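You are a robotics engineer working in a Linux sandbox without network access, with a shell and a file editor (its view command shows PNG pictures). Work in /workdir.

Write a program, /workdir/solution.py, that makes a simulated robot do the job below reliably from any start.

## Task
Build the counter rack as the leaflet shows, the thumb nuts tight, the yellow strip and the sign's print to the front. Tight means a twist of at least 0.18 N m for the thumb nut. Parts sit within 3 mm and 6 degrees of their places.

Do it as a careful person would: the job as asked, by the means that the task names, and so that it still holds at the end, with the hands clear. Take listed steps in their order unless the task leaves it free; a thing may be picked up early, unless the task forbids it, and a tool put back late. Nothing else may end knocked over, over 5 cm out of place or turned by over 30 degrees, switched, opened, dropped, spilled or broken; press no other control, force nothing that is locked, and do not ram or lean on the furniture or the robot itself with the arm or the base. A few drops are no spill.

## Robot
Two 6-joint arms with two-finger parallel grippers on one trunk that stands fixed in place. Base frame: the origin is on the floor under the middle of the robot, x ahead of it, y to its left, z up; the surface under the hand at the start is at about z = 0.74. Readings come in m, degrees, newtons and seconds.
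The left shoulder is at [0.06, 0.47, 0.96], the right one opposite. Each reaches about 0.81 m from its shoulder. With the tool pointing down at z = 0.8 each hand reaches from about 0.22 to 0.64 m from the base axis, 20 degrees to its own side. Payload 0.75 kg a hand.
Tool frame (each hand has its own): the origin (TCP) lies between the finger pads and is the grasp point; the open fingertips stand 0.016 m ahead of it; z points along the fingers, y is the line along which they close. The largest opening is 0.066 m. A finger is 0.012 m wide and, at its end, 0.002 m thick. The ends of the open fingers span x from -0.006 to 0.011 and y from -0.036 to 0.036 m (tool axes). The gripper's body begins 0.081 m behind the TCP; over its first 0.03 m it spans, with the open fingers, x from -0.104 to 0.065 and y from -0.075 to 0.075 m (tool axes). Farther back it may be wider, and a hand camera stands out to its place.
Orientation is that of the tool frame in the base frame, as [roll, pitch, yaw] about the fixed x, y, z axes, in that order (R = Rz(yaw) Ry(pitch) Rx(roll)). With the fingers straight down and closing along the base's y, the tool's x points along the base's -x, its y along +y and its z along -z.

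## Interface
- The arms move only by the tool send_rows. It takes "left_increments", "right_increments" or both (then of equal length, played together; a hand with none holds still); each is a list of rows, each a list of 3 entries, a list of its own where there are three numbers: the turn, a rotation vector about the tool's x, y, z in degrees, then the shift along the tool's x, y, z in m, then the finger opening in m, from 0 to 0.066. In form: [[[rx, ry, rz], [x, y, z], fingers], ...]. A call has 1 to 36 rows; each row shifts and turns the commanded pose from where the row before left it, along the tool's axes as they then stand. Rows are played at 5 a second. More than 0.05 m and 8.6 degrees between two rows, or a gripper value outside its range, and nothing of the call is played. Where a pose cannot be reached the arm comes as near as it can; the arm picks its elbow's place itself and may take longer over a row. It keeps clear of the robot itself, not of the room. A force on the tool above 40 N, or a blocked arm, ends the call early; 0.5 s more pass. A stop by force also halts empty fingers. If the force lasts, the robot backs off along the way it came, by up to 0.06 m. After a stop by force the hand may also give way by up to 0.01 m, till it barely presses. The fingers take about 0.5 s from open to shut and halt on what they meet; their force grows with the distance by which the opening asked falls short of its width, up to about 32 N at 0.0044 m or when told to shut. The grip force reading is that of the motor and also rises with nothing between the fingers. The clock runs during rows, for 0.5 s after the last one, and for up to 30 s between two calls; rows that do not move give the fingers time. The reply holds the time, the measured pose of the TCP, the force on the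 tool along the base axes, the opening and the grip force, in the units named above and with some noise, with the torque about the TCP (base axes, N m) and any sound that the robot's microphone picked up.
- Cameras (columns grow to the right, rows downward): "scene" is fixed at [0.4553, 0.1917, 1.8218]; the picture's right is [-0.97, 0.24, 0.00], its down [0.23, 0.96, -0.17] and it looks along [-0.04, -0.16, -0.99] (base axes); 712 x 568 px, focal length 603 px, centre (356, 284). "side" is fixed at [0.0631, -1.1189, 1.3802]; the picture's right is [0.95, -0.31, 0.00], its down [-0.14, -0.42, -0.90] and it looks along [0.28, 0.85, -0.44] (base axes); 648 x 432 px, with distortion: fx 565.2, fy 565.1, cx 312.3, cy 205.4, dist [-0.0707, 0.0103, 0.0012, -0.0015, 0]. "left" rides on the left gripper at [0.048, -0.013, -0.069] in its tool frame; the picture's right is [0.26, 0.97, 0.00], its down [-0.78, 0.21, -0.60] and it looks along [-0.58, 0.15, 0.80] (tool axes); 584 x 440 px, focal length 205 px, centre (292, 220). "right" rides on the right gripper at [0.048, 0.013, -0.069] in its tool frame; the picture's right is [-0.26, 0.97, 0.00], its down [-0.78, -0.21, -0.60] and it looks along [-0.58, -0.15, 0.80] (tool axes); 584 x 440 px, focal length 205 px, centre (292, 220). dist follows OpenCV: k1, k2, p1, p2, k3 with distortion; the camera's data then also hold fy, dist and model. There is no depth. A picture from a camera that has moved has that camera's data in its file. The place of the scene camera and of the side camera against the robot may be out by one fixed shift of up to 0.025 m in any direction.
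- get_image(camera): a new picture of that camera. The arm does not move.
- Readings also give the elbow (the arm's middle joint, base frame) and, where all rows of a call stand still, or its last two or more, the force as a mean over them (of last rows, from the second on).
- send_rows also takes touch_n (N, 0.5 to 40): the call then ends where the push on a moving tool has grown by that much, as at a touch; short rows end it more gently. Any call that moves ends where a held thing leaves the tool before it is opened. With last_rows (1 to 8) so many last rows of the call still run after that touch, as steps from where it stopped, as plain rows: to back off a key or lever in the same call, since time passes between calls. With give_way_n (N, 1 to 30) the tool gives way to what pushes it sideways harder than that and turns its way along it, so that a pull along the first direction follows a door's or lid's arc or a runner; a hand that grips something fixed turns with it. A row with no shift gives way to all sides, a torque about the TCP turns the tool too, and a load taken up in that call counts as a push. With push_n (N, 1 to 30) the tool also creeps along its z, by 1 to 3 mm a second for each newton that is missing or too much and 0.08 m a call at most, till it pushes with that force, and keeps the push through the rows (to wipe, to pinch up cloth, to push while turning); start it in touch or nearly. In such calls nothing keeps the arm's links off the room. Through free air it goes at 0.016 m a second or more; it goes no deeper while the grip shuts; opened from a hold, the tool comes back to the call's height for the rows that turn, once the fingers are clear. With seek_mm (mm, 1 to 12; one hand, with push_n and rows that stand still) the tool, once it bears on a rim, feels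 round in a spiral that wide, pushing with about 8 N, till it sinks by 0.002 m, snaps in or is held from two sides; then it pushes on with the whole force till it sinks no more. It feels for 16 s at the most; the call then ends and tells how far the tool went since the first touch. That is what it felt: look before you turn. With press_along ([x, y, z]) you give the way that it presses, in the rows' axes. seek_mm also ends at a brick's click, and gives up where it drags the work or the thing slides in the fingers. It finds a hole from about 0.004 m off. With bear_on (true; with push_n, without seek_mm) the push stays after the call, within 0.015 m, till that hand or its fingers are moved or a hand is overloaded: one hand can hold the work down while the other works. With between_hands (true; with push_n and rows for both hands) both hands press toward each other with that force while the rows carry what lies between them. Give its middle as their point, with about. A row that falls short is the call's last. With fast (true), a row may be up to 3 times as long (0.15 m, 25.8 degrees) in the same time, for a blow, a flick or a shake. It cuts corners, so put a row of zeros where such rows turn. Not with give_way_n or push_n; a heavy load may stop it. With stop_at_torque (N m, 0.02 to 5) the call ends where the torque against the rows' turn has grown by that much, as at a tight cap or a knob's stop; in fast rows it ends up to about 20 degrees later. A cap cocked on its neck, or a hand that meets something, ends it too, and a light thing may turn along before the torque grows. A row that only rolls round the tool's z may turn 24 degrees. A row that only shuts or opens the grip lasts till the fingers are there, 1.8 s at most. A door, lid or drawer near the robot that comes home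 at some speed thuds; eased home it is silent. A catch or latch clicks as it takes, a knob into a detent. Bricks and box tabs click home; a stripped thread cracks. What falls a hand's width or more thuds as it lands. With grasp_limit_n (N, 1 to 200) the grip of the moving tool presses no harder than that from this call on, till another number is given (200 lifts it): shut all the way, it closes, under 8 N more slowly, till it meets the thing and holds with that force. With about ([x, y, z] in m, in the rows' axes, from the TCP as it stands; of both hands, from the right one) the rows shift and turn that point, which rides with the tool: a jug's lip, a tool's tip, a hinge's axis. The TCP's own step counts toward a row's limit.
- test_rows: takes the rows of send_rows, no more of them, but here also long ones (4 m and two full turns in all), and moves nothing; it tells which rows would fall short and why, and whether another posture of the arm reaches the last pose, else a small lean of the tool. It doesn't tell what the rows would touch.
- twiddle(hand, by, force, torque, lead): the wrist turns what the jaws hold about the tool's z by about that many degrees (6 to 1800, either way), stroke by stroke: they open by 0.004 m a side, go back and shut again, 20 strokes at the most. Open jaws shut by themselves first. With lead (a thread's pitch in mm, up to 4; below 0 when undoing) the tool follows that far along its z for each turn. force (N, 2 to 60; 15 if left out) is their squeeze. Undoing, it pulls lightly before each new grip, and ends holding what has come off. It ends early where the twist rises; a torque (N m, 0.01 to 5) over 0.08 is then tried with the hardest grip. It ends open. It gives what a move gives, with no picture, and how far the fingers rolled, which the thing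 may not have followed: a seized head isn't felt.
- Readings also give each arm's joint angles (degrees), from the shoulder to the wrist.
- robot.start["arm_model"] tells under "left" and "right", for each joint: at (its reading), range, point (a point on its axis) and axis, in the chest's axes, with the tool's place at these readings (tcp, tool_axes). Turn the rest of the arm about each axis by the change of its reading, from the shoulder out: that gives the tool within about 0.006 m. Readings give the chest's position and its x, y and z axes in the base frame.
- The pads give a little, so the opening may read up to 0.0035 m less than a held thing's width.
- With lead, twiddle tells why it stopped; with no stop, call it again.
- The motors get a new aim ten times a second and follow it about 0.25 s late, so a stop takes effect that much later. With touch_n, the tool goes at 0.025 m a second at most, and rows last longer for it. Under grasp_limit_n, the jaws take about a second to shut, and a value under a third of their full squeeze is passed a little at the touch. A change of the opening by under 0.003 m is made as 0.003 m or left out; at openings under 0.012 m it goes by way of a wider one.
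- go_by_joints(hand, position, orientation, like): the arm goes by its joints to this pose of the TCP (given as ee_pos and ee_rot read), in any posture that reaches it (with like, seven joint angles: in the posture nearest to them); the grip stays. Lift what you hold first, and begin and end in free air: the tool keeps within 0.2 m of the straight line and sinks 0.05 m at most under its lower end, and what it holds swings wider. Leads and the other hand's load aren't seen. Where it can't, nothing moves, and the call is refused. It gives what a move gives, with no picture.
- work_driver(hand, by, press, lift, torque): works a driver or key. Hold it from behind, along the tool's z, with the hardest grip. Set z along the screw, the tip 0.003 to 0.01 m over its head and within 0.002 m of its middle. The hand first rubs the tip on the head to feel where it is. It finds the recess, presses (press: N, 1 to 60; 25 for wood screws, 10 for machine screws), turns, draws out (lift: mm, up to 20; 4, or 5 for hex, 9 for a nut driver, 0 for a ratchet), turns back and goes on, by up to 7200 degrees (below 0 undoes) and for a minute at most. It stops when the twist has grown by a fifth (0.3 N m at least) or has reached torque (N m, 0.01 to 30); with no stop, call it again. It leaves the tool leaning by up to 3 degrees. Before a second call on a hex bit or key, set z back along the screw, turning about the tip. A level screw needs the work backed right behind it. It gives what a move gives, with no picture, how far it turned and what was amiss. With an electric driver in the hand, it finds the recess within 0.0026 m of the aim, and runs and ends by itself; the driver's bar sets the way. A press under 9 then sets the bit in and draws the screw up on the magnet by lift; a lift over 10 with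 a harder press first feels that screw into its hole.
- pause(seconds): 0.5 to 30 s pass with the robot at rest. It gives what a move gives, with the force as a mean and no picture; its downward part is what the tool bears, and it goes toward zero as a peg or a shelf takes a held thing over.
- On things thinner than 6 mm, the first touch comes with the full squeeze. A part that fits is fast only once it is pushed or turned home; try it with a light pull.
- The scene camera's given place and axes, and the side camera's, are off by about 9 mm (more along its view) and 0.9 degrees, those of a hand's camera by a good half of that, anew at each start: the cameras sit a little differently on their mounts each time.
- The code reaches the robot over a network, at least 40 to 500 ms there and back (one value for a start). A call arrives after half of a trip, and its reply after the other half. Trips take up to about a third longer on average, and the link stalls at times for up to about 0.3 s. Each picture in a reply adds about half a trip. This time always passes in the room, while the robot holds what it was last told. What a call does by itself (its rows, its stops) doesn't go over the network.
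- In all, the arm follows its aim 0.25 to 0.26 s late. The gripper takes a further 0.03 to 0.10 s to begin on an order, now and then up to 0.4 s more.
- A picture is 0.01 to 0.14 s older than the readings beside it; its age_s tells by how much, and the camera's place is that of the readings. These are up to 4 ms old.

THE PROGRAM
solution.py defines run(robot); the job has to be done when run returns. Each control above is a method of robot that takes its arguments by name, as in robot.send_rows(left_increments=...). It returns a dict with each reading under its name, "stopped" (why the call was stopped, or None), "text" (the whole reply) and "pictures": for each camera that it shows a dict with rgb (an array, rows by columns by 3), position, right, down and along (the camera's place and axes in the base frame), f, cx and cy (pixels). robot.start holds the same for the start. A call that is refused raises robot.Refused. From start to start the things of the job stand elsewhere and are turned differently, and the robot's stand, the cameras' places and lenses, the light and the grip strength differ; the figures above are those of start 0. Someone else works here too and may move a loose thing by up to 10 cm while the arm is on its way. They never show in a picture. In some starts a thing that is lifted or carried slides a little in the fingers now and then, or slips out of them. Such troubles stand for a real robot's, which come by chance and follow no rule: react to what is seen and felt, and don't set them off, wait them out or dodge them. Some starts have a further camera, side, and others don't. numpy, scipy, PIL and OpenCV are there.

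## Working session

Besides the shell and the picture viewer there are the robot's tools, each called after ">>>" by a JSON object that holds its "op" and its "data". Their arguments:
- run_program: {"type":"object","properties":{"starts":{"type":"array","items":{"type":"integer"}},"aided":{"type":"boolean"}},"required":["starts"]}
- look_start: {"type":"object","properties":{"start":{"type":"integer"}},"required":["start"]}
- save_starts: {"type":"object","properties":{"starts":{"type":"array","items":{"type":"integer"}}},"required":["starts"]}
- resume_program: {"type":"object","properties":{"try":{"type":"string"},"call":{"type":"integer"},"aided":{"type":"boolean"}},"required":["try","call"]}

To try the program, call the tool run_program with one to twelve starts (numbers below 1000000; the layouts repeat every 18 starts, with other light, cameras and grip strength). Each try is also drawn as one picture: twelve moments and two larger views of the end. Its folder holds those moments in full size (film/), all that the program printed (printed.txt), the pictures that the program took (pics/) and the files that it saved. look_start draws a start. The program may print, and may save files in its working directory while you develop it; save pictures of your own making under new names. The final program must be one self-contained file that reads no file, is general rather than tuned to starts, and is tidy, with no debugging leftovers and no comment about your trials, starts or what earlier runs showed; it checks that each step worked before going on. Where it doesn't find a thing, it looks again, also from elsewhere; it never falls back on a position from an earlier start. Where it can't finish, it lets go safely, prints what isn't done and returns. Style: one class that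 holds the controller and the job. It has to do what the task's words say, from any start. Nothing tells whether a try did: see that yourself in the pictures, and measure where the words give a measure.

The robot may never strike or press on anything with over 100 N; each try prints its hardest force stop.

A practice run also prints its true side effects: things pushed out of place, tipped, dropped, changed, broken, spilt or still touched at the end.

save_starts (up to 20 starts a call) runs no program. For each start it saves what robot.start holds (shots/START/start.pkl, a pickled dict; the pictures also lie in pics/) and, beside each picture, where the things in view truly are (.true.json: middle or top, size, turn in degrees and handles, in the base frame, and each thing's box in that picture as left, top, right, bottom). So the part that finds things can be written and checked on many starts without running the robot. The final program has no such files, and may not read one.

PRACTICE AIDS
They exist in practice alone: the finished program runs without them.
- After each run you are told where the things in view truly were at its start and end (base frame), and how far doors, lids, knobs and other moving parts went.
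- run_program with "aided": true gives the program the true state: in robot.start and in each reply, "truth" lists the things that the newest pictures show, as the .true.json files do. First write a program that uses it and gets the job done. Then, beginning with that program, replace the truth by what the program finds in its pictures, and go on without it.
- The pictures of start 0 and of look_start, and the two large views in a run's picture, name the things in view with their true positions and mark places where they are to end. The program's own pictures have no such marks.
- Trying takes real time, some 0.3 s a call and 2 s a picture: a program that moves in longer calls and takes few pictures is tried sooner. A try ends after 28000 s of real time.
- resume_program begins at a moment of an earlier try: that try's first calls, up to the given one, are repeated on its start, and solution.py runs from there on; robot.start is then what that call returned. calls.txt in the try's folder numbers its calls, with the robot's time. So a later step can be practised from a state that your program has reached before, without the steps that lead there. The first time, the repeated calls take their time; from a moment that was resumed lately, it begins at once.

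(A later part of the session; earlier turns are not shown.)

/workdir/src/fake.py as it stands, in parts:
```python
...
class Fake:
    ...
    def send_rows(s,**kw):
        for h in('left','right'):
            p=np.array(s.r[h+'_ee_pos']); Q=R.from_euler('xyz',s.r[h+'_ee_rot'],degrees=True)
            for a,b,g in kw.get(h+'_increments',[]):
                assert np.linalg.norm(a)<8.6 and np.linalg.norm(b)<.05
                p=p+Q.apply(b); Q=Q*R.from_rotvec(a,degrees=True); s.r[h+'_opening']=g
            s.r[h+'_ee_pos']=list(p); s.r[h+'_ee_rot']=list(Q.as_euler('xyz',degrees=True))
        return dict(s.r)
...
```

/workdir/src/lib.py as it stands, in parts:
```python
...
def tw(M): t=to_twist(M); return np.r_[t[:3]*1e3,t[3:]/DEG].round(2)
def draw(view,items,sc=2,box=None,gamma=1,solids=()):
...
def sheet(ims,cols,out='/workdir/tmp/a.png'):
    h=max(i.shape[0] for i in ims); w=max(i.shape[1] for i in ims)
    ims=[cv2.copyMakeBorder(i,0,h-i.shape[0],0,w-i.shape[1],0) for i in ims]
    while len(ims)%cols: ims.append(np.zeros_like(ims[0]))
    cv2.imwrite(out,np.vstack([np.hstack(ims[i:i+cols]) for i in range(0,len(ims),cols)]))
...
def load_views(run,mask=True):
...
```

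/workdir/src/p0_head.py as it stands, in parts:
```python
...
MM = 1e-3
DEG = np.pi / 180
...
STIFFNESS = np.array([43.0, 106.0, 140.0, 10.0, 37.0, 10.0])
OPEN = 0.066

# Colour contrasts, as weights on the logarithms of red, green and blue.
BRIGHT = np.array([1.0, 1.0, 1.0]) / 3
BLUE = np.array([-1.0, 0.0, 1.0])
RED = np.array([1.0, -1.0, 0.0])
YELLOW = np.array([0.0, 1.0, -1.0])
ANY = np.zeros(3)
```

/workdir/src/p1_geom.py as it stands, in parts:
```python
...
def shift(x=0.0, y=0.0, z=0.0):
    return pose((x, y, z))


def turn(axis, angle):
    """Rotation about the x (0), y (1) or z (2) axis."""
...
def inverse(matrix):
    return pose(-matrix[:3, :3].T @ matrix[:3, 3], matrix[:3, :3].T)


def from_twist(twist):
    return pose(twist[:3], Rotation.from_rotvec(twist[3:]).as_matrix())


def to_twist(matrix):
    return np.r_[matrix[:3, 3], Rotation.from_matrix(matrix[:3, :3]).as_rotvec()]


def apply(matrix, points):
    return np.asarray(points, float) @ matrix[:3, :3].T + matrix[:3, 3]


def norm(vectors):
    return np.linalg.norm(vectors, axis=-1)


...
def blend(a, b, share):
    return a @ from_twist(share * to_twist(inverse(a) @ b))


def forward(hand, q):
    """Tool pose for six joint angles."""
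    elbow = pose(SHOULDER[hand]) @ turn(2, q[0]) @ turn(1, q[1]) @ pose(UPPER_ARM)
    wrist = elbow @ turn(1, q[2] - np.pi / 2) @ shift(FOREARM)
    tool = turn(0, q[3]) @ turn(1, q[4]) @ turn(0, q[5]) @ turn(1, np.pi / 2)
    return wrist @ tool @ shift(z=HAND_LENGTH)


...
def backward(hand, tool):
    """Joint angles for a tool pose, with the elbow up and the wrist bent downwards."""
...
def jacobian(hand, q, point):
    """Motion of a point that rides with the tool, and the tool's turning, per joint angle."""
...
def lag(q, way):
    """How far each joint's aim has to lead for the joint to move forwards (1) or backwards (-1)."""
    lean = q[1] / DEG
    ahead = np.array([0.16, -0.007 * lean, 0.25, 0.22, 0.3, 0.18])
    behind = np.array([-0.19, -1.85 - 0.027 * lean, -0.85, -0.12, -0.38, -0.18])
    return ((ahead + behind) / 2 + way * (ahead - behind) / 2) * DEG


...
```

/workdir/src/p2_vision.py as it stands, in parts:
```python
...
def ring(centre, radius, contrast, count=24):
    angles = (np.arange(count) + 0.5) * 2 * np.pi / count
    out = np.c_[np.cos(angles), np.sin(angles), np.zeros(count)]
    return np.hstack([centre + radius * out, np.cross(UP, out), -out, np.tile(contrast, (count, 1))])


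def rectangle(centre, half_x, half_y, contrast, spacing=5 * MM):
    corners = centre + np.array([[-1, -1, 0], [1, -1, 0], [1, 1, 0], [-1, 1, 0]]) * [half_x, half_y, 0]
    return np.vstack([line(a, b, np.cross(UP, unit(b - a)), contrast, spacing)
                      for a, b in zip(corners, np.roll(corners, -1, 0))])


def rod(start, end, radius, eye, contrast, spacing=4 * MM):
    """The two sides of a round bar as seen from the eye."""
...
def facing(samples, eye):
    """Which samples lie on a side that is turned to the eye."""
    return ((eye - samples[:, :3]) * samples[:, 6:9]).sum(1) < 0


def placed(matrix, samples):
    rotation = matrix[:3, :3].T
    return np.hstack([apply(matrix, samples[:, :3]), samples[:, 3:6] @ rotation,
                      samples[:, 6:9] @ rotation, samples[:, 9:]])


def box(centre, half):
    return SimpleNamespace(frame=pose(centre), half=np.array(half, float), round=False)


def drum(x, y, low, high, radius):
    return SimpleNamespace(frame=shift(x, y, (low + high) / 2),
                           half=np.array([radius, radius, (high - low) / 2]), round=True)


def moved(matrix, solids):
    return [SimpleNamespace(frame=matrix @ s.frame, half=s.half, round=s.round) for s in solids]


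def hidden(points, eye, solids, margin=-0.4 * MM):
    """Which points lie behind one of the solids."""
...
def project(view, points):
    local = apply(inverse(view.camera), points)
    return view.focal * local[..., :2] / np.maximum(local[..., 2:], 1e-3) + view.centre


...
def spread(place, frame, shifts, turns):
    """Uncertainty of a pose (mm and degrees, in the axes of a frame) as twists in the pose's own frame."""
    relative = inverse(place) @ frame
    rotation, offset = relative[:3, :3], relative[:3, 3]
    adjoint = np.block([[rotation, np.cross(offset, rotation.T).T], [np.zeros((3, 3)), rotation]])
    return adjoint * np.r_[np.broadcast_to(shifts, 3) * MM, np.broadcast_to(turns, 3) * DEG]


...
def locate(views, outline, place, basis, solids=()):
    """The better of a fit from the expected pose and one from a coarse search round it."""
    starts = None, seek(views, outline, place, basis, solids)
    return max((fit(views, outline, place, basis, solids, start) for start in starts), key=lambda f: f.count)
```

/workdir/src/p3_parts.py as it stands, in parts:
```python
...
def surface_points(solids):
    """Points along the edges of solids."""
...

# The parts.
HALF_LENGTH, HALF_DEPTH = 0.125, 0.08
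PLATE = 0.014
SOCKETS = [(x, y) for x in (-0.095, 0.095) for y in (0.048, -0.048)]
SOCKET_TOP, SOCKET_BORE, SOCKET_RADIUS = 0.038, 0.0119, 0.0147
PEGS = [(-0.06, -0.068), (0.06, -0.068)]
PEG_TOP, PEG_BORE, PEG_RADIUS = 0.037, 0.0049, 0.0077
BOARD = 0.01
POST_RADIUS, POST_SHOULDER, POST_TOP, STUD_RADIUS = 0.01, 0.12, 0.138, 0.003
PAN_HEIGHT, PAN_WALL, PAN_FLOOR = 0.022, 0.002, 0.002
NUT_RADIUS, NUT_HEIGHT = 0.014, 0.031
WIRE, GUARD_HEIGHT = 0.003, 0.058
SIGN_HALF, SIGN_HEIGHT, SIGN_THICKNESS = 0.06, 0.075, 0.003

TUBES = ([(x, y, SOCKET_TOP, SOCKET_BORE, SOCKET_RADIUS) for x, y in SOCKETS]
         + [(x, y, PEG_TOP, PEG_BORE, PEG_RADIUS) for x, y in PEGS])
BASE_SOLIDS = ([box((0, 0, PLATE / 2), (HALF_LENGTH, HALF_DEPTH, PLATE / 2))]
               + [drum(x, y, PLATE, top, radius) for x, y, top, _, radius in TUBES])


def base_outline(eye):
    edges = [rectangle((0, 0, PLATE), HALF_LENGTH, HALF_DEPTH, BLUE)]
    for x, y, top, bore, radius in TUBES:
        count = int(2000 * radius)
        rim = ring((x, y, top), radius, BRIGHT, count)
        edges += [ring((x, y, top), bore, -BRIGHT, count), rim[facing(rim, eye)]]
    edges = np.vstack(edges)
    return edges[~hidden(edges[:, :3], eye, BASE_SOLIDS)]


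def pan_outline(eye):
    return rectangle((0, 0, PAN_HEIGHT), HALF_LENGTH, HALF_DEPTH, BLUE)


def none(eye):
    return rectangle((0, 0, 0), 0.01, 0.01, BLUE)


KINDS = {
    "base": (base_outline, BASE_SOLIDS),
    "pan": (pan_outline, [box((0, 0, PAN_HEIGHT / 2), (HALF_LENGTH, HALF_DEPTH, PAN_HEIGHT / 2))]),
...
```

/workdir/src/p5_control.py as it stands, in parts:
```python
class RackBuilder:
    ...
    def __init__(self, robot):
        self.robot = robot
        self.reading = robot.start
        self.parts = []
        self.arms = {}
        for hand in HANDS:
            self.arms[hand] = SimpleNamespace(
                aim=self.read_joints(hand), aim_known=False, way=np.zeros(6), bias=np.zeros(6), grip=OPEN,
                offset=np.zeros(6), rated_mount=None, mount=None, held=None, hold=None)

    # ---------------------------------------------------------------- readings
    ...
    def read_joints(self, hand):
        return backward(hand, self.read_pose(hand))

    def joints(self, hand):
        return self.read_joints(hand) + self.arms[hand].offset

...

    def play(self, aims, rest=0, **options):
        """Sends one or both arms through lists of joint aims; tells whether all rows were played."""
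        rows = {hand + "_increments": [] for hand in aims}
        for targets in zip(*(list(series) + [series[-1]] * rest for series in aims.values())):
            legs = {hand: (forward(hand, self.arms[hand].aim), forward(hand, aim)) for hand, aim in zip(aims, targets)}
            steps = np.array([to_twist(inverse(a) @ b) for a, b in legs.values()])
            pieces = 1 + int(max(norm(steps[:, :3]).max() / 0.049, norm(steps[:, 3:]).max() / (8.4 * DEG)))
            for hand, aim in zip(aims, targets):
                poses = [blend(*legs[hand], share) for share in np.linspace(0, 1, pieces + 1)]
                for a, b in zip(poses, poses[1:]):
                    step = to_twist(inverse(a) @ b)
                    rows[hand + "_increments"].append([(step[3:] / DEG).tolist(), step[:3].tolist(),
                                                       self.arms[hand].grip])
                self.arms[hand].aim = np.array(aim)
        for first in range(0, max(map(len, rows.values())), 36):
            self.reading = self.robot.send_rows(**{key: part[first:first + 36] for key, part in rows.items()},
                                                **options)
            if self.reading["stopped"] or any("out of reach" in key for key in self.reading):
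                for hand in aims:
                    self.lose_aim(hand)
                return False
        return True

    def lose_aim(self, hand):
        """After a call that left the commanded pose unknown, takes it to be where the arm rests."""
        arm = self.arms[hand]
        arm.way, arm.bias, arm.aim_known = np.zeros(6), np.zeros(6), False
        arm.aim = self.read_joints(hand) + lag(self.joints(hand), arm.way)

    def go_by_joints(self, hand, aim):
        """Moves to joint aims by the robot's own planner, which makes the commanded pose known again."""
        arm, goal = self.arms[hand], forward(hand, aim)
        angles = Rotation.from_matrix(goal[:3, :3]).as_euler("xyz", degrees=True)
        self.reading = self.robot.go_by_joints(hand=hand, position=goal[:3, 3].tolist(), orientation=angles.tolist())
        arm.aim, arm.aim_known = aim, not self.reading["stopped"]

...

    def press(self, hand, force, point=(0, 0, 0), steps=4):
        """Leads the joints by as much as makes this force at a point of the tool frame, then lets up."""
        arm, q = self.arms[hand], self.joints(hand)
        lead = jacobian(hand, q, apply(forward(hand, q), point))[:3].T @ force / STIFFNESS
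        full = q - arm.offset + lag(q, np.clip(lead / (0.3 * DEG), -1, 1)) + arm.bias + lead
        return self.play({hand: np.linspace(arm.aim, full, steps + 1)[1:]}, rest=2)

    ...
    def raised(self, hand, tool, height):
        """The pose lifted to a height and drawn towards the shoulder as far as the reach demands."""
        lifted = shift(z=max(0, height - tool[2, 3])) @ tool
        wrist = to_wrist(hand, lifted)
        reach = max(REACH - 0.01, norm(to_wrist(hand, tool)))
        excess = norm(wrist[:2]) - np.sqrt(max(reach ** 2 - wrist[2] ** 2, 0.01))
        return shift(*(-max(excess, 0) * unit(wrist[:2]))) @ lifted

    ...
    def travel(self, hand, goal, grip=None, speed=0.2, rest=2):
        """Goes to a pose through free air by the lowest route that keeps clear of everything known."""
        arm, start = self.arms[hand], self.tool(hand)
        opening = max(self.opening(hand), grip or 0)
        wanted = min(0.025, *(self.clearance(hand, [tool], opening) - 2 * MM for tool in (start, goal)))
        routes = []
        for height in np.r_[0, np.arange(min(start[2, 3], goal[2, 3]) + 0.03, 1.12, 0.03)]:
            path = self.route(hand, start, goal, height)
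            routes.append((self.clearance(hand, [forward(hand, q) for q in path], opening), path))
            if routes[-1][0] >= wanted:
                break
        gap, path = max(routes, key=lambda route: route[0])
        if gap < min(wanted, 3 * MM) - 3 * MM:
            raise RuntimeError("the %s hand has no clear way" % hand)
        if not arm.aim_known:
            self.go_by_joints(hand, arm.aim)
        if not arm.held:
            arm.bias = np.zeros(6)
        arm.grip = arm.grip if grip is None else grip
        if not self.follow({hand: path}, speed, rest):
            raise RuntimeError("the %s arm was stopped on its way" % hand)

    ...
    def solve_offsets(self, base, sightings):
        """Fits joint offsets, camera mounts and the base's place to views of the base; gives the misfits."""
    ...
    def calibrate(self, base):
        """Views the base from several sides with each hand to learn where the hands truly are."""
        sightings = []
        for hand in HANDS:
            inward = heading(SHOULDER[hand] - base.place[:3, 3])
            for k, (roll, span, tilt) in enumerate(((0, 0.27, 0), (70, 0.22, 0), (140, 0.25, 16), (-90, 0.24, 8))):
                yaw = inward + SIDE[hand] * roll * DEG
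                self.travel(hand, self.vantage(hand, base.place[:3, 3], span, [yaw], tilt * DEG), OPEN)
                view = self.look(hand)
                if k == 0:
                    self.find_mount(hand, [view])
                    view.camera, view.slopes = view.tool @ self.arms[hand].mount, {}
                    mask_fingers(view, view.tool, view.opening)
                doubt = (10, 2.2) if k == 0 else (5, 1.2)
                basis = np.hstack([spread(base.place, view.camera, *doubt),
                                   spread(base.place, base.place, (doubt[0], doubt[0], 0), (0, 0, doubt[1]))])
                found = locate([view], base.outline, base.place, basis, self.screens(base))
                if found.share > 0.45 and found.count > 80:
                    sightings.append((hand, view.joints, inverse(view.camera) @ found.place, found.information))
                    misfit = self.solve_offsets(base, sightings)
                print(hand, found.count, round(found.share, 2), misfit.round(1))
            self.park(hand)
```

```bash
cd /workdir/src; python3 - <<'EOF'
s=open('p3_parts.py').read()
head=s[:s.index('# The parts.')]
new='''# The parts.
HALF_LENGTH, HALF_DEPTH = 0.125, 0.08
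PLATE = 0.014
SOCKETS = [(x, y) for x in (-0.095, 0.095) for y in (0.048, -0.048)]
SOCKET_TOP, SOCKET_BORE, SOCKET_RADIUS = 0.038, 0.0119, 0.0147
PEGS = [(-0.06, -0.068), (0.06, -0.068)]
PEG_TOP, PEG_BORE, PEG_RADIUS = 0.037, 0.0049, 0.0077
BOARD = 0.01
POST_RADIUS, POST_SHOULDER, POST_TOP, STUD_RADIUS = 0.01, 0.124, 0.138, 0.003
PAN_HEIGHT, PAN_WALL, PAN_FLOOR, HOLE_RADIUS = 0.016, 0.0027, 0.002, 0.0045
SLOT_Y, SLOT_TOP = 0.0705, 0.022
NUT_RADIUS, NUT_HEIGHT, NECK_RADIUS, NECK_HEIGHT = 0.0136, 0.0305, 0.0107, 0.0175
WIRE, GUARD_BAR = 0.003, 0.055
SIGN_HALF, SIGN_HEIGHT, SIGN_THICKNESS = 0.06, 0.075, 0.003

TUBES = ([(x, y, SOCKET_TOP, SOCKET_BORE, SOCKET_RADIUS) for x, y in SOCKETS]
         + [(x, y, PEG_TOP, PEG_BORE, PEG_RADIUS) for x, y in PEGS])
BASE_SOLIDS = ([box((0, 0, PLATE / 2), (HALF_LENGTH, HALF_DEPTH, PLATE / 2))]
               + [drum(x, y, PLATE, top, radius) for x, y, top, _, radius in TUBES])
PAN_SOLIDS = ([box((0, 0, PAN_FLOOR / 2), (HALF_LENGTH, HALF_DEPTH, PAN_FLOOR / 2)),
               box((0, SLOT_Y, SLOT_TOP / 2), (0.063, 0.005, SLOT_TOP / 2))]
              + [box((side * (HALF_LENGTH - MM), 0, PAN_HEIGHT / 2), (MM, HALF_DEPTH, PAN_HEIGHT / 2))
                 for side in (1, -1)]
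              + [box((0, side * (HALF_DEPTH - MM), PAN_HEIGHT / 2), (HALF_LENGTH, MM, PAN_HEIGHT / 2))
                 for side in (1, -1)])
POST_SOLIDS = [drum(0, 0, 0, POST_SHOULDER, POST_RADIUS), drum(0, 0, POST_SHOULDER, POST_TOP, STUD_RADIUS)]
NUT_SOLIDS = [drum(0, 0, 0, NECK_HEIGHT, NECK_RADIUS), drum(0, 0, NECK_HEIGHT, NUT_HEIGHT, NUT_RADIUS)]
GUARD_SOLIDS = ([box((0, 0, GUARD_BAR), (0.06 + WIRE, WIRE, WIRE))] + [drum(x, 0, 0, GUARD_BAR, WIRE) for x, _ in PEGS])
SIGN_SOLIDS = [box((0, 0, SIGN_HEIGHT / 2), (SIGN_HALF, SIGN_THICKNESS / 2, SIGN_HEIGHT / 2))]


def unhidden(edges, eye, solids):
    edges = np.vstack(edges)
    return edges[~hidden(edges[:, :3], eye, solids)]


def silhouette(low, high, eye, height):
    """Of the lower and upper edge of an upright wall, the samples that stand out against the background."""
    return np.vstack([edge[facing(edge, eye) == (eye[2] > level) ^ upper]
                      for edge, level, upper in ((low, height[0], False), (high, height[1], True))])


def drum_outline(low, high, radius, eye, contrast, count=24):
    ends = [ring((0, 0, z), radius, contrast, count) for z in (low, high)]
    edges = [silhouette(*ends, eye, (low, high))]
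    if norm(eye[:2]) > 1.5 * radius:
        edges.append(rod((0, 0, low), (0, 0, high), radius, eye, contrast, 3 * MM))
    return np.vstack(edges)


def base_outline(eye):
    edges = [rectangle((0, 0, PLATE), HALF_LENGTH, HALF_DEPTH, BLUE)]
    for x, y, top, bore, radius in TUBES:
        count = int(2000 * radius)
        rim = ring((x, y, top), radius, BRIGHT, count)
        edges += [ring((x, y, top), bore, -BRIGHT, count), rim[facing(rim, eye)]]
    return unhidden(edges, eye, BASE_SOLIDS)


def pan_outline(eye):
    walls = [rectangle((0, 0, z), HALF_LENGTH, HALF_DEPTH, BLUE) for z in (0, PAN_HEIGHT)]
    inner = rectangle((0, 0, PAN_HEIGHT), HALF_LENGTH - PAN_WALL, HALF_DEPTH - PAN_WALL, -BRIGHT)
    edges = [silhouette(*walls, eye, (0, PAN_HEIGHT)), inner[~facing(inner, eye)],
             rectangle((0, SLOT_Y, SLOT_TOP), 0.061, 0.00325, -BRIGHT, 4 * MM)]
    edges += [ring((x, y, PAN_FLOOR), HOLE_RADIUS, ANY, 12) for x, y in SOCKETS]
    return unhidden(edges, eye, PAN_SOLIDS)


def post_outline(eye):
    foot = ring((0, 0, 0), POST_RADIUS, ANY)
    edges = [ring((0, 0, POST_SHOULDER), POST_RADIUS, BLUE, 32), foot[facing(foot, eye)]]
    if norm(eye[:2]) > 2 * POST_RADIUS:
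        edges += [rod((0, 0, 0), (0, 0, POST_SHOULDER), POST_RADIUS, eye, ANY),
                  rod((0, 0, POST_SHOULDER + 4 * MM), (0, 0, POST_TOP - MM), STUD_RADIUS, eye, ANY)]
    return unhidden(edges, eye, POST_SOLIDS)


def nut_outline(eye):
    head = drum_outline(NECK_HEIGHT, NUT_HEIGHT, NUT_RADIUS, eye, RED)
    neck = drum_outline(0, NECK_HEIGHT, NECK_RADIUS, eye, RED)
    beyond = [eye + 2 * (edge[:, :3] - eye) for edge in (head, neck)]
    return np.vstack([head[~hidden(beyond[0], eye, NUT_SOLIDS[:1])], neck[~hidden(beyond[1], eye, NUT_SOLIDS[1:])]])


def guard_outline(eye):
    edges = [rod((-0.057, 0, GUARD_BAR), (0.057, 0, GUARD_BAR), WIRE, eye, BLUE)]
    edges += [rod((x, 0, MM), (x, 0, GUARD_BAR), WIRE, eye, ANY, 2 * MM) for x, _ in PEGS]
    return unhidden(edges, eye, GUARD_SOLIDS)


def sign_outline(eye):
    upright = shift(z=SIGN_HEIGHT / 2) @ turn(0, np.pi / 2)
    local, half = apply(inverse(upright), eye), SIGN_THICKNESS / 2
    faces = [rectangle((0, 0, z), SIGN_HALF, SIGN_HEIGHT / 2, YELLOW, 3 * MM) for z in (-half, half)]
    edges = [silhouette(*faces, local, (-half, half))]
    if local[2] > 0.25 * norm(local):
        edges.append(rectangle((0, -0.0045, half), 0.036, 0.0115, RED, 3 * MM))
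    return placed(upright, np.vstack(edges))


def board_outline(half_x, half_y):
    return lambda eye: rectangle((0, 0, BOARD), half_x, half_y, -BRIGHT)


KINDS = {
    "base": (base_outline, BASE_SOLIDS),
    "pan": (pan_outline, PAN_SOLIDS),
    "post": (post_outline, POST_SOLIDS),
    "nut": (nut_outline, NUT_SOLIDS),
    "guard": (guard_outline, GUARD_SOLIDS),
    "sign": (sign_outline, SIGN_SOLIDS),
    "post board": (board_outline(0.115, 0.085), [box((0, 0, BOARD / 2), (0.115, 0.085, BOARD / 2))]
                   + [drum(x, 0.045, BOARD, 0.024, 0.0135) for x in (-0.084, -0.028, 0.028, 0.084)]),
    "sign board": (board_outline(0.1, 0.05), [box((0, 0, BOARD / 2), (0.1, 0.05, BOARD / 2)),
                                              box((0, 0.028, 0.02), (0.04, 0.006, 0.01))]
                   + [drum(x, -0.025, BOARD, 0.034, 0.0075) for x, _ in PEGS]),
    "leaflet": (None, [box((0, 0, 0.135), (0.21, 0.1, 0.135))]),
}


def make_part(kind, place):
    outline, solids = KINDS[kind]
    return SimpleNamespace(kind=kind, place=place, outline=outline, solids=solids, points=surface_points(solids),
                           fitted=False)
'''
open('p3_parts.py','w').write(head+new)

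s=open('p5_control.py').read()
a=s.index('    def play('); b=s.index('    def press(')
s=s[:a]+'''    def rows_to(self, hand, aim, pieces):
        """Rows that take the commanded pose to these joint aims, rounded as the robot rounds them."""
        arm, rows = self.arms[hand], []
        for left in range(pieces, 0, -1):
            step = to_twist(inverse(arm.command) @ forward(hand, aim)) / left
            turning, shifting = np.round(step[3:] / DEG, 2), np.round(step[:3], 4)
            rows.append([turning.tolist(), shifting.tolist(), arm.grip])
            arm.command = arm.command @ from_twist(np.r_[shifting, turning * DEG])
        arm.aim = np.array(aim)
        return rows

    def play(self, aims, rest=0, **options):
        """Sends one or both arms through lists of joint aims; tells whether all rows were played."""
        rows = {hand + "_increments": [] for hand in aims}
        for targets in zip(*aims.values()):
            steps = np.array([to_twist(inverse(self.arms[hand].command) @ forward(hand, aim))
                              for hand, aim in zip(aims, targets)])
            pieces = 1 + int(max(norm(steps[:, :3]).max() / 0.049, norm(steps[:, 3:]).max() / (8.4 * DEG)))
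            for hand, aim in zip(aims, targets):
                rows[hand + "_increments"] += self.rows_to(hand, aim, pieces)
        for hand in aims:
            rows[hand + "_increments"] += [[[0, 0, 0], [0, 0, 0], self.arms[hand].grip]] * rest
        for first in range(0, max(map(len, rows.values())), 36):
            self.reading = self.robot.send_rows(**{key: part[first:first + 36] for key, part in rows.items()},
                                                **options)
            if self.reading["stopped"] or any("out of reach" in key for key in self.reading):
                for hand in aims:
                    self.lose_aim(hand)
                return False
        return True

    def lose_aim(self, hand):
        """After a call that left the commanded pose unknown, takes it to be where the arm rests."""
        arm = self.arms[hand]
        arm.goal, arm.way, arm.bias, arm.aim_known = self.joints(hand), np.zeros(6), np.zeros(6), False
        arm.aim = self.aim_for(hand, arm.goal)
        arm.command = forward(hand, arm.aim)

    def regain_aim(self, hand):
        """Lets the robot's own planner take up the aim, which makes the commanded pose known again."""
        arm = self.arms[hand]
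        angles = Rotation.from_matrix(arm.command[:3, :3]).as_euler("xyz", degrees=True)
        self.reading = self.robot.go_by_joints(hand=hand, position=arm.command[:3, 3].tolist(),
                                               orientation=angles.tolist())
        arm.aim_known = not self.reading["stopped"]

    def aim_for(self, hand, q):
        arm = self.arms[hand]
        return q - arm.offset + lag(q, arm.way) + arm.bias

    def aims_along(self, paths, speed):
        """Aims for paths of true joint angles, easing in and out and leading each joint by its friction."""
        effort = 1e-9
        for hand, path in paths.items():
            tools = [forward(hand, q) for q in path]
            steps = np.array([to_twist(inverse(a) @ b) for a, b in zip(tools, tools[1:])])
            effort = np.maximum(effort, np.maximum(norm(steps[:, :3]) / (0.2 * speed), norm(steps[:, 3:]) / (8 * DEG)))
        done = np.r_[0, np.cumsum(effort)]
        count = int(done[-1]) + 3
        pace = np.minimum(1, np.minimum(np.arange(1, count + 1) / 2, np.arange(count, 0, -1) / 3))
        aims = {hand: [] for hand in paths}
        for hand, path in paths.items():
            arm = self.arms[hand]
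            for mark in np.cumsum(pace) / pace.sum() * done[-1]:
                q = np.array([np.interp(mark, done, column) for column in np.transpose(path)])
                arm.way = np.clip(arm.way + (q - arm.goal) / (0.06 * DEG), -1, 1)
                arm.goal = q
                aims[hand].append(self.aim_for(hand, q))
        return aims

    def follow(self, paths, speed=0.2, rest=1, **options):
        return self.play(self.aims_along(paths, speed), rest, **options)

    def planned(self, hand):
        """The pose that the tool was last sent to."""
        return forward(hand, self.arms[hand].goal)

    def straight(self, hand, goal):
        start = self.planned(hand)
        count = 2 + int(norm(to_twist(inverse(start) @ goal) * [1, 1, 1, 0.15, 0.15, 0.15]) / 0.01)
        return [backward(hand, blend(start, goal, share)) for share in np.linspace(0, 1, count)]

    def move(self, hand, goal, speed=0.08, **options):
        return self.follow({hand: self.straight(hand, goal)}, speed, **options)

    def settle(self, hand, goal, point=PINCH, across=0.7 * MM, angle=0.8 * DEG):
        """Brings a point of the tool frame to where the goal has it.

        The joints stick, so small nudges don't work. The arm backs off upwards and comes again with
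        every joint turning, which repeats well, and takes the last miss into account.
        """
        arm, q = self.arms[hand], backward(hand, goal)
        weights = 1 / np.array([across, across, 2 * MM, angle, angle, angle])
        rates = jacobian(hand, q, apply(goal, point)) * weights[:, None]
        run = q - backward(hand, self.raised(hand, goal, goal[2, 3] + 0.008))

        def miss(target):
            tool = self.tool(hand)
            return np.r_[apply(target, point) - apply(tool, point), to_twist(target @ inverse(tool))[3:]] * weights

        for attempt in range(6):
            error = miss(goal)
            if max(norm(error[:2]), abs(error[2]), norm(error[3:])) < 1 + 0.15 * attempt:
                if norm(q - arm.goal) > 1e-6:
                    arm.bias, arm.goal = arm.bias + arm.goal - q, q
                return True
            way = np.where(np.abs(run) > 0.1 * DEG, np.sign(run), np.where(arm.way < 0, -1, 1))
            step = np.linalg.solve(rates.T @ rates + np.eye(6) / DEG ** 2, rates.T @ miss(self.planned(hand)))
            arm.bias = arm.bias + (0.9 if attempt < 2 else 0.6) * step * (arm.way == way)
            start = q - way * np.maximum(np.abs(run), 0.45 * DEG)
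            aims = [aim for leg in ([arm.goal, start], [start, q]) for aim in self.aims_along({hand: leg}, 0.03)[hand]]
            if not self.play({hand: aims}, rest=2):
                break
        return False

'''+s[b:]
s=s.replace('''        arm, q = self.arms[hand], self.joints(hand)
        arm.way = np.zeros(6)
        self.play({hand: np.linspace(arm.aim, q - arm.offset + lag(q, arm.way) + arm.bias, 3)[1:]})''','''        arm = self.arms[hand]
        arm.goal, arm.way = self.joints(hand), np.zeros(6)
        self.play({hand: np.linspace(arm.aim, self.aim_for(hand, arm.goal), 4)[1:]})''')
s=s.replace('''            self.arms[hand] = SimpleNamespace(
                aim=self.read_joints(hand), aim_known=False, way=np.zeros(6), bias=np.zeros(6), grip=OPEN,
                offset=np.zeros(6), rated_mount=None, mount=None, held=None, hold=None)
''','''            self.arms[hand] = SimpleNamespace(grip=OPEN, offset=np.zeros(6), rated_mount=None, mount=None,
                                              held=None, hold=None)
            self.lose_aim(hand)
''')
s=s.replace("self.go_by_joints(hand, arm.aim)","self.regain_aim(hand)").replace("arm, start = self.arms[hand], self.tool(hand)\n        opening","arm, start = self.arms[hand], self.planned(hand)\n        opening")
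s=s.replace("                print(hand, found.count, round(found.share, 2), misfit.round(1))\n","")
s=s.replace("                    misfit = self.solve_offsets(base, sightings)\n","                    self.solve_offsets(base, sightings)\n                    self.arms[hand].goal = self.joints(hand)\n")
s=s.replace("    def press(self, hand, force, point=(0, 0, 0), steps=4):","    def press(self, hand, force, point=PINCH, steps=4):")
open('p5_control.py','w').write(s)
s=open('p0_head.py').read()
s=s.replace("OPEN = 0.066\n","OPEN = 0.066\nPINCH = np.array([0.003, 0.0, 0.008])\n")
open('p0_head.py','w').write(s)
EOF
cat > /workdir/tmp/f.py <<'EOF'
exec(open('/workdir/src/lib.py').read())
ims=[]
for r in ['007_start16','007_start2']:
    V=load_views(r)
    def scr(v,me): return [s for k,(kind,P) in enumerate(v.parts) if k!=me for s in moved(P,KINDS[kind][1])]
    for tag,kinds,idx in (('guard',('guard','sign','sign board'),(0,1,2)),('posts',('post','nut'),(0,4)),('nut',('post','nut'),(0,))):
        W=[v for v in V if v.tag==tag]
        for i in idx:
            v=W[i]; items=[]; txt=[]
            for k,(kind,P) in enumerate(v.parts):
                if kind in kinds:
                    B=spread(P,P,(8,8,1),(0,0,0 if kind in('post','nut') else 2))
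                    f=locate([v],KINDS[kind][0],P,B,scr(v,k) if kind=='sign board' else ()); items.append((KINDS[kind][0],f.place)); txt.append('%s %d %.2f %s'%(kind,f.count,f.share,tw(inverse(P)@f.place)[:2].round()))
            print(r[4:],tag,i,'|'.join(txt)); ims.append(draw(v,items,1.5,(90,0,490,260),.7))
sheet(ims,3)
EOF
cd ..; python3 tmp/f.py | cut -c1-250
```

```text
start16 guard 0 guard 45 0.38 [-3. -1.]|sign 120 0.63 [-6.  1.]
start16 guard 1 guard 40 0.41 [-0. -0.]|sign 127 0.67 [-4.  3.]
start16 guard 2 guard 41 0.38 [-6. -3.]|sign 82 0.63 [-6. -1.]
start16 posts 0 post 71 0.86 [-4.  2.]|post 91 0.83 [-4.  4.]|post 97 0.87 [-4.  6.]|post 88 0.81 [-4.  8.]|nut 31 0.86 [ 3. -2.]|nut 32 1.00 [-4. -2.]|nut 24 1.00 [-3. -5.]|nut 35 0.92 [ 2. -7.]
start16 posts 4 post 52 0.51 [-1. -0.]|post 63 0.58 [-3.  1.]|post 76 0.70 [-4.  5.]|post 46 0.82 [-4.  4.]|nut 35 0.83 [ 2. -4.]|nut 33 0.80 [-6. -2.]|nut 34 0.87 [-5. -5.]|nut 34 0.92 [ 1. -8.]
start16 nut 0 post 46 0.42 [-4.  0.]|post 16 0.37 [20. -8.]|post 22 0.44 [-7.  4.]|post 9 0.45 [-10.   8.]|nut 34 0.92 [ 3. -5.]|nut 29 0.76 [-6. -2.]|nut 26 0.81 [-5. -7.]|nut 0 0.00 [0. 0.]
start2 guard 0 guard 62 0.55 [ 7. -2.]|sign 127 0.73 [ 3. -1.]
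start2 guard 1 guard 54 0.56 [0. 0.]|sign 150 0.84 [ 4. -0.]
start2 guard 2 guard 52 0.55 [ 3. -3.]|sign 57 0.59 [ 2. -1.]
start2 posts 0 post 36 0.78 [  2. -10.]|post 97 0.87 [-0. -6.]|post 94 0.85 [ 2. -6.]|post 82 0.76 [ 2. -5.]|nut 27 0.75 [7. 2.]|nut 32 1.00 [-1.  7.]|nut 31 0.97 [ 3. -6.]|nut 27 0.73 [-4. -5.]
start2 posts 4 post 43 0.61 [ 1. -1.]|post 66 0.61 [2. 1.]|post 87 0.80 [ 6. -3.]|post 43 0.74 [  6. -11.]|nut 29 0.71 [4. 6.]|nut 35 0.88 [-5.  7.]|nut 36 0.95 [ 8. -5.]|nut 21 0.78 [ -2. -10.]
start2 nut 0 post 56 0.50 [5. 3.]|post 15 0.50 [ 5. -9.]|post 29 0.72 [ 7. -7.]|post 10 0.71 [-15.   3.]|nut 32 0.80 [2. 8.]|nut 19 0.79 [-7.  5.]|nut 5 0.71 [10. -1.]|nut 0 0.00 [0. 0.]
```

View /workdir/tmp/a.png

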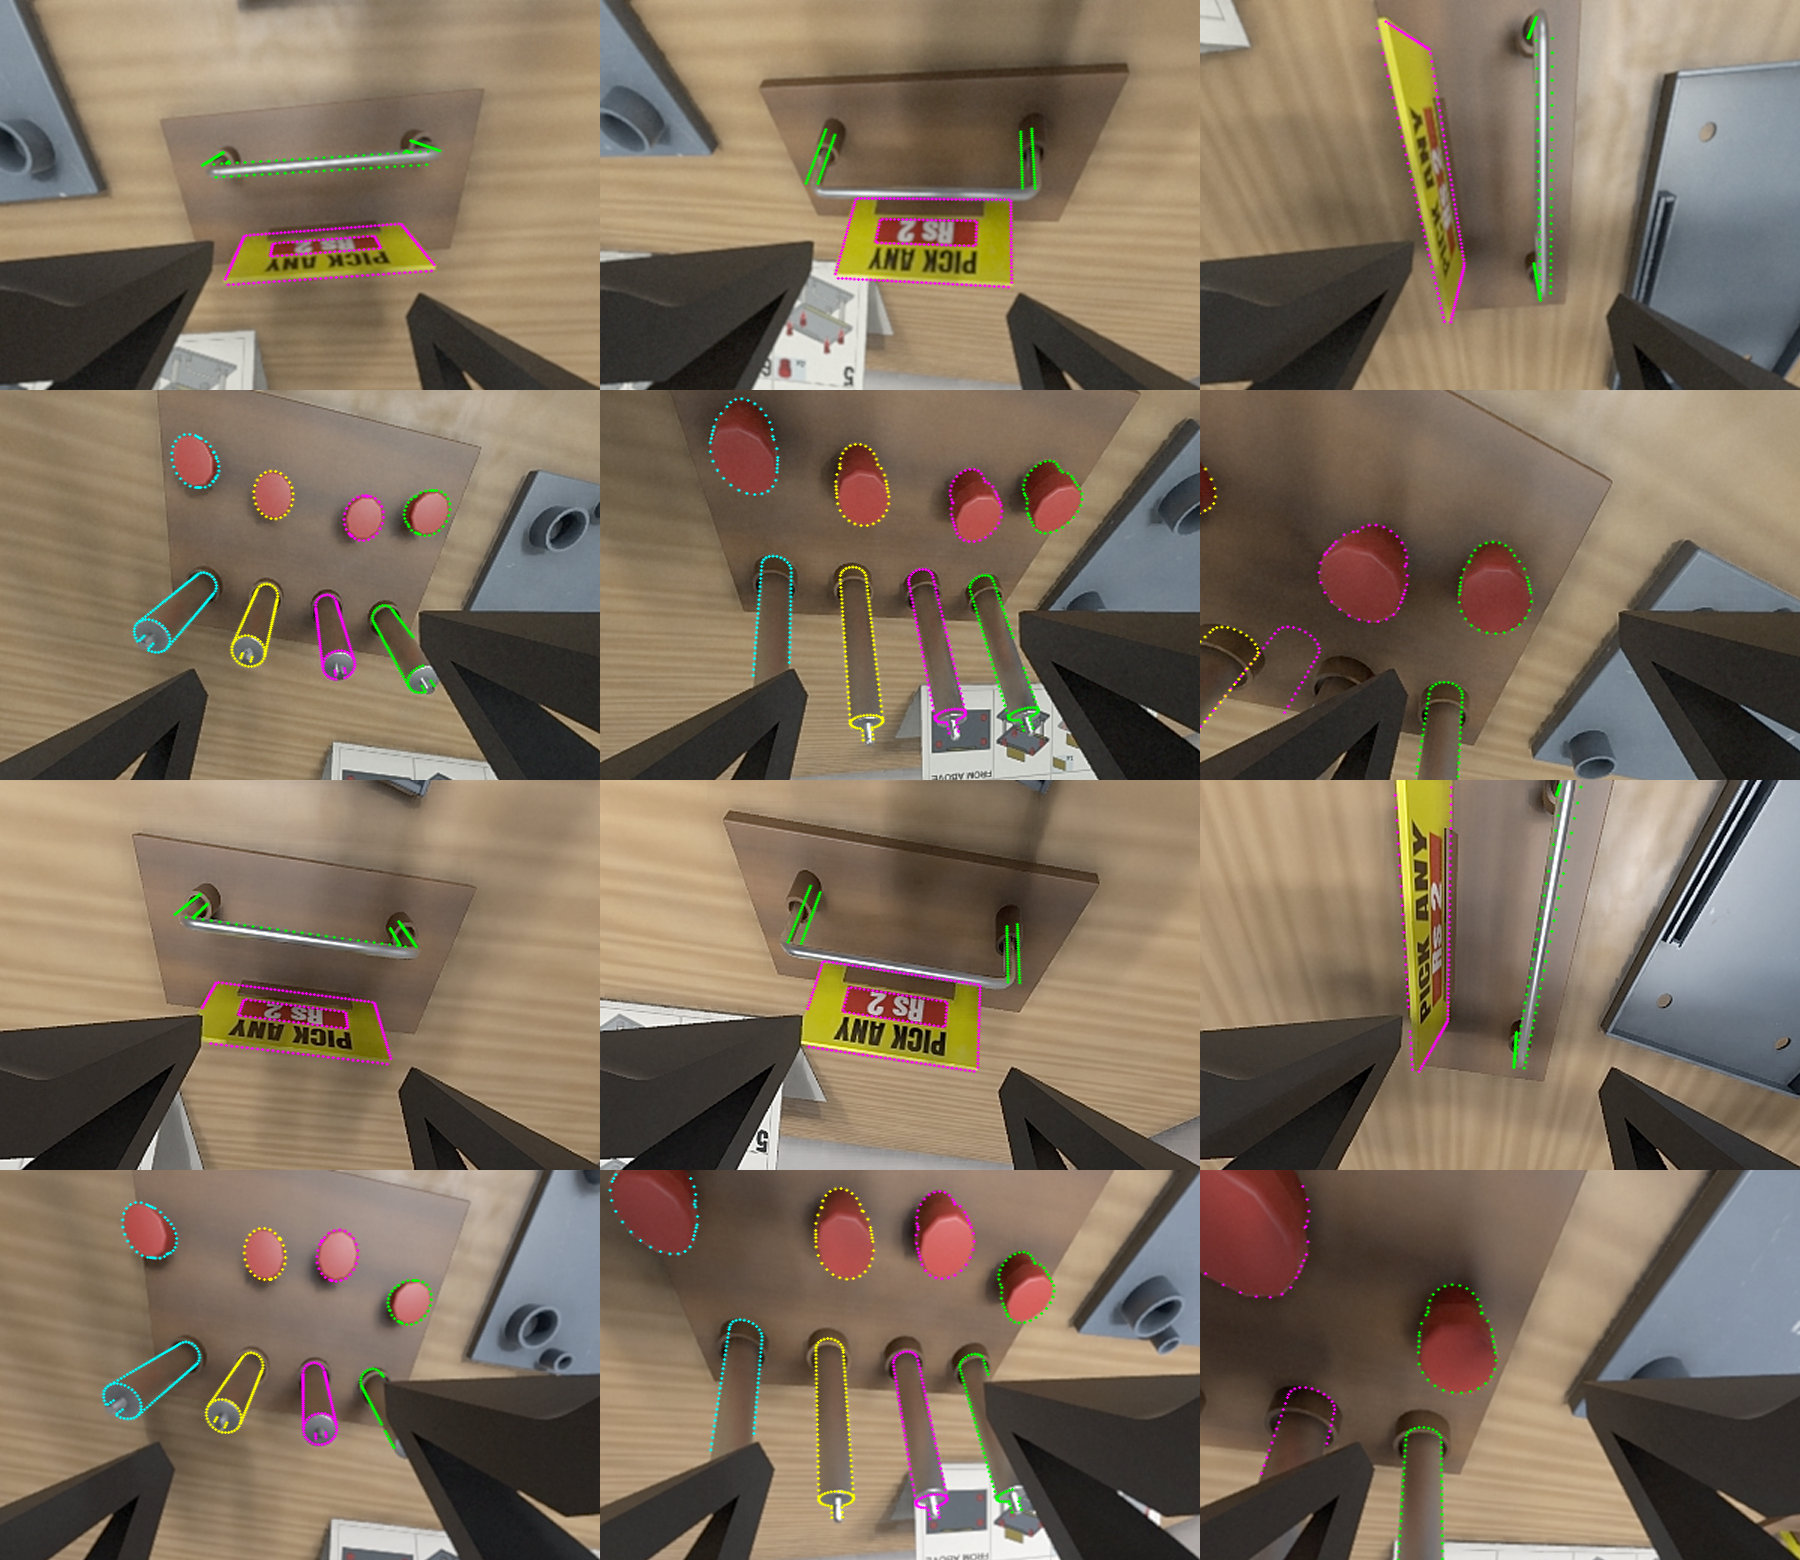

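```bash
cd /workdir; python3 - <<'EOF'
s=open('src/p3_parts.py').read()
s=s.replace('''    edges += [rod((x, 0, MM), (x, 0, GUARD_BAR), WIRE, eye, ANY, 2 * MM) for x, _ in PEGS]
    return unhidden(edges, eye, GUARD_SOLIDS)''','''    edges += [rod((x, 0, MM), (x, 0, GUARD_BAR), WIRE, eye, ANY, 3 * MM) for x, _ in PEGS]
    return np.vstack(edges)''').replace("WIRE, eye, BLUE)]\n    edges += [rod((x","WIRE, eye, BLUE, 3 * MM)]\n    edges += [rod((x")
open('src/p3_parts.py','w').write(s)
EOF
cat > tmp/f.py <<'EOF'
exec(open('/workdir/src/lib.py').read())
ims=[]
for r in ['007_start16','007_start2','007_start0']:
    V=load_views(r); W=[v for v in V if v.tag=='guard']
    P=[p for k,p in W[0].parts if k=='guard'][0]
    scr=moved(P,[drum(x,0,0,.024,.009) for x in(-.06,.06)])
    f=locate(W,guard_outline,P,spread(P,P,(8,8,2),(2,0,2)),scr); print(f.count,f.share,tw(inverse(P)@f.place))
    for i in (0,1,2,4):
        v=W[i]; g=locate([v],guard_outline,f.place,spread(P,P,(4,4,1),(1,0,2)),scr); print('  ',g.count,round(g.share,2),tw(inverse(f.place)@g.place))
        c=project(v,apply(g.place,(0,0,.04))); ims.append(draw(v,[(guard_outline,g.place)],2.2,(c[0]-100,c[1]-90,c[0]+100,c[1]+90),.7,scr))
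sheet(ims,4)
EOF
python3 tmp/f.py | cut -c1-250
```

```text
323 0.5676625659050967 [-5.06 -4.5   0.33 -3.64  0.    2.03]
   69 0.57 [ 0.57 -0.52 -0.04 -0.84 -0.    0.02]
   86 0.7 [-0.28  0.47 -0.29  0.17 -0.   -0.06]
   75 0.65 [ 1.3  -0.5  -0.13 -0.68 -0.   -0.17]
   57 0.49 [-0.16  0.05 -0.21  0.19 -0.    0.19]
344 0.6142857142857143 [ 4.18 -0.21  0.29  1.77  0.    0.89]
   72 0.62 [ 0.01 -0.82 -0.86 -0.38 -0.   -0.41]
   101 0.87 [ 0.32 -1.44  0.94 -0.88 -0.   -0.04]
   53 0.56 [ 1.25 -0.61 -0.3  -0.82  0.    0.19]
   65 0.56 [-0.08  0.05 -0.73  0.19 -0.    0.21]
267 0.49080882352941174 [-5.11 -0.28 -1.09  3.04  0.   -0.31]
   62 0.54 [ 1.88  0.86 -0.31  0.89 -0.    0.07]
   88 0.76 [ 0.01  0.31 -0.2   0.14  0.    0.27]
   65 0.53 [-3.43 -0.5  -0.03  0.09 -0.   -0.77]
   64 0.55 [-0.46  0.72  0.28  0.22  0.    0.45]
```

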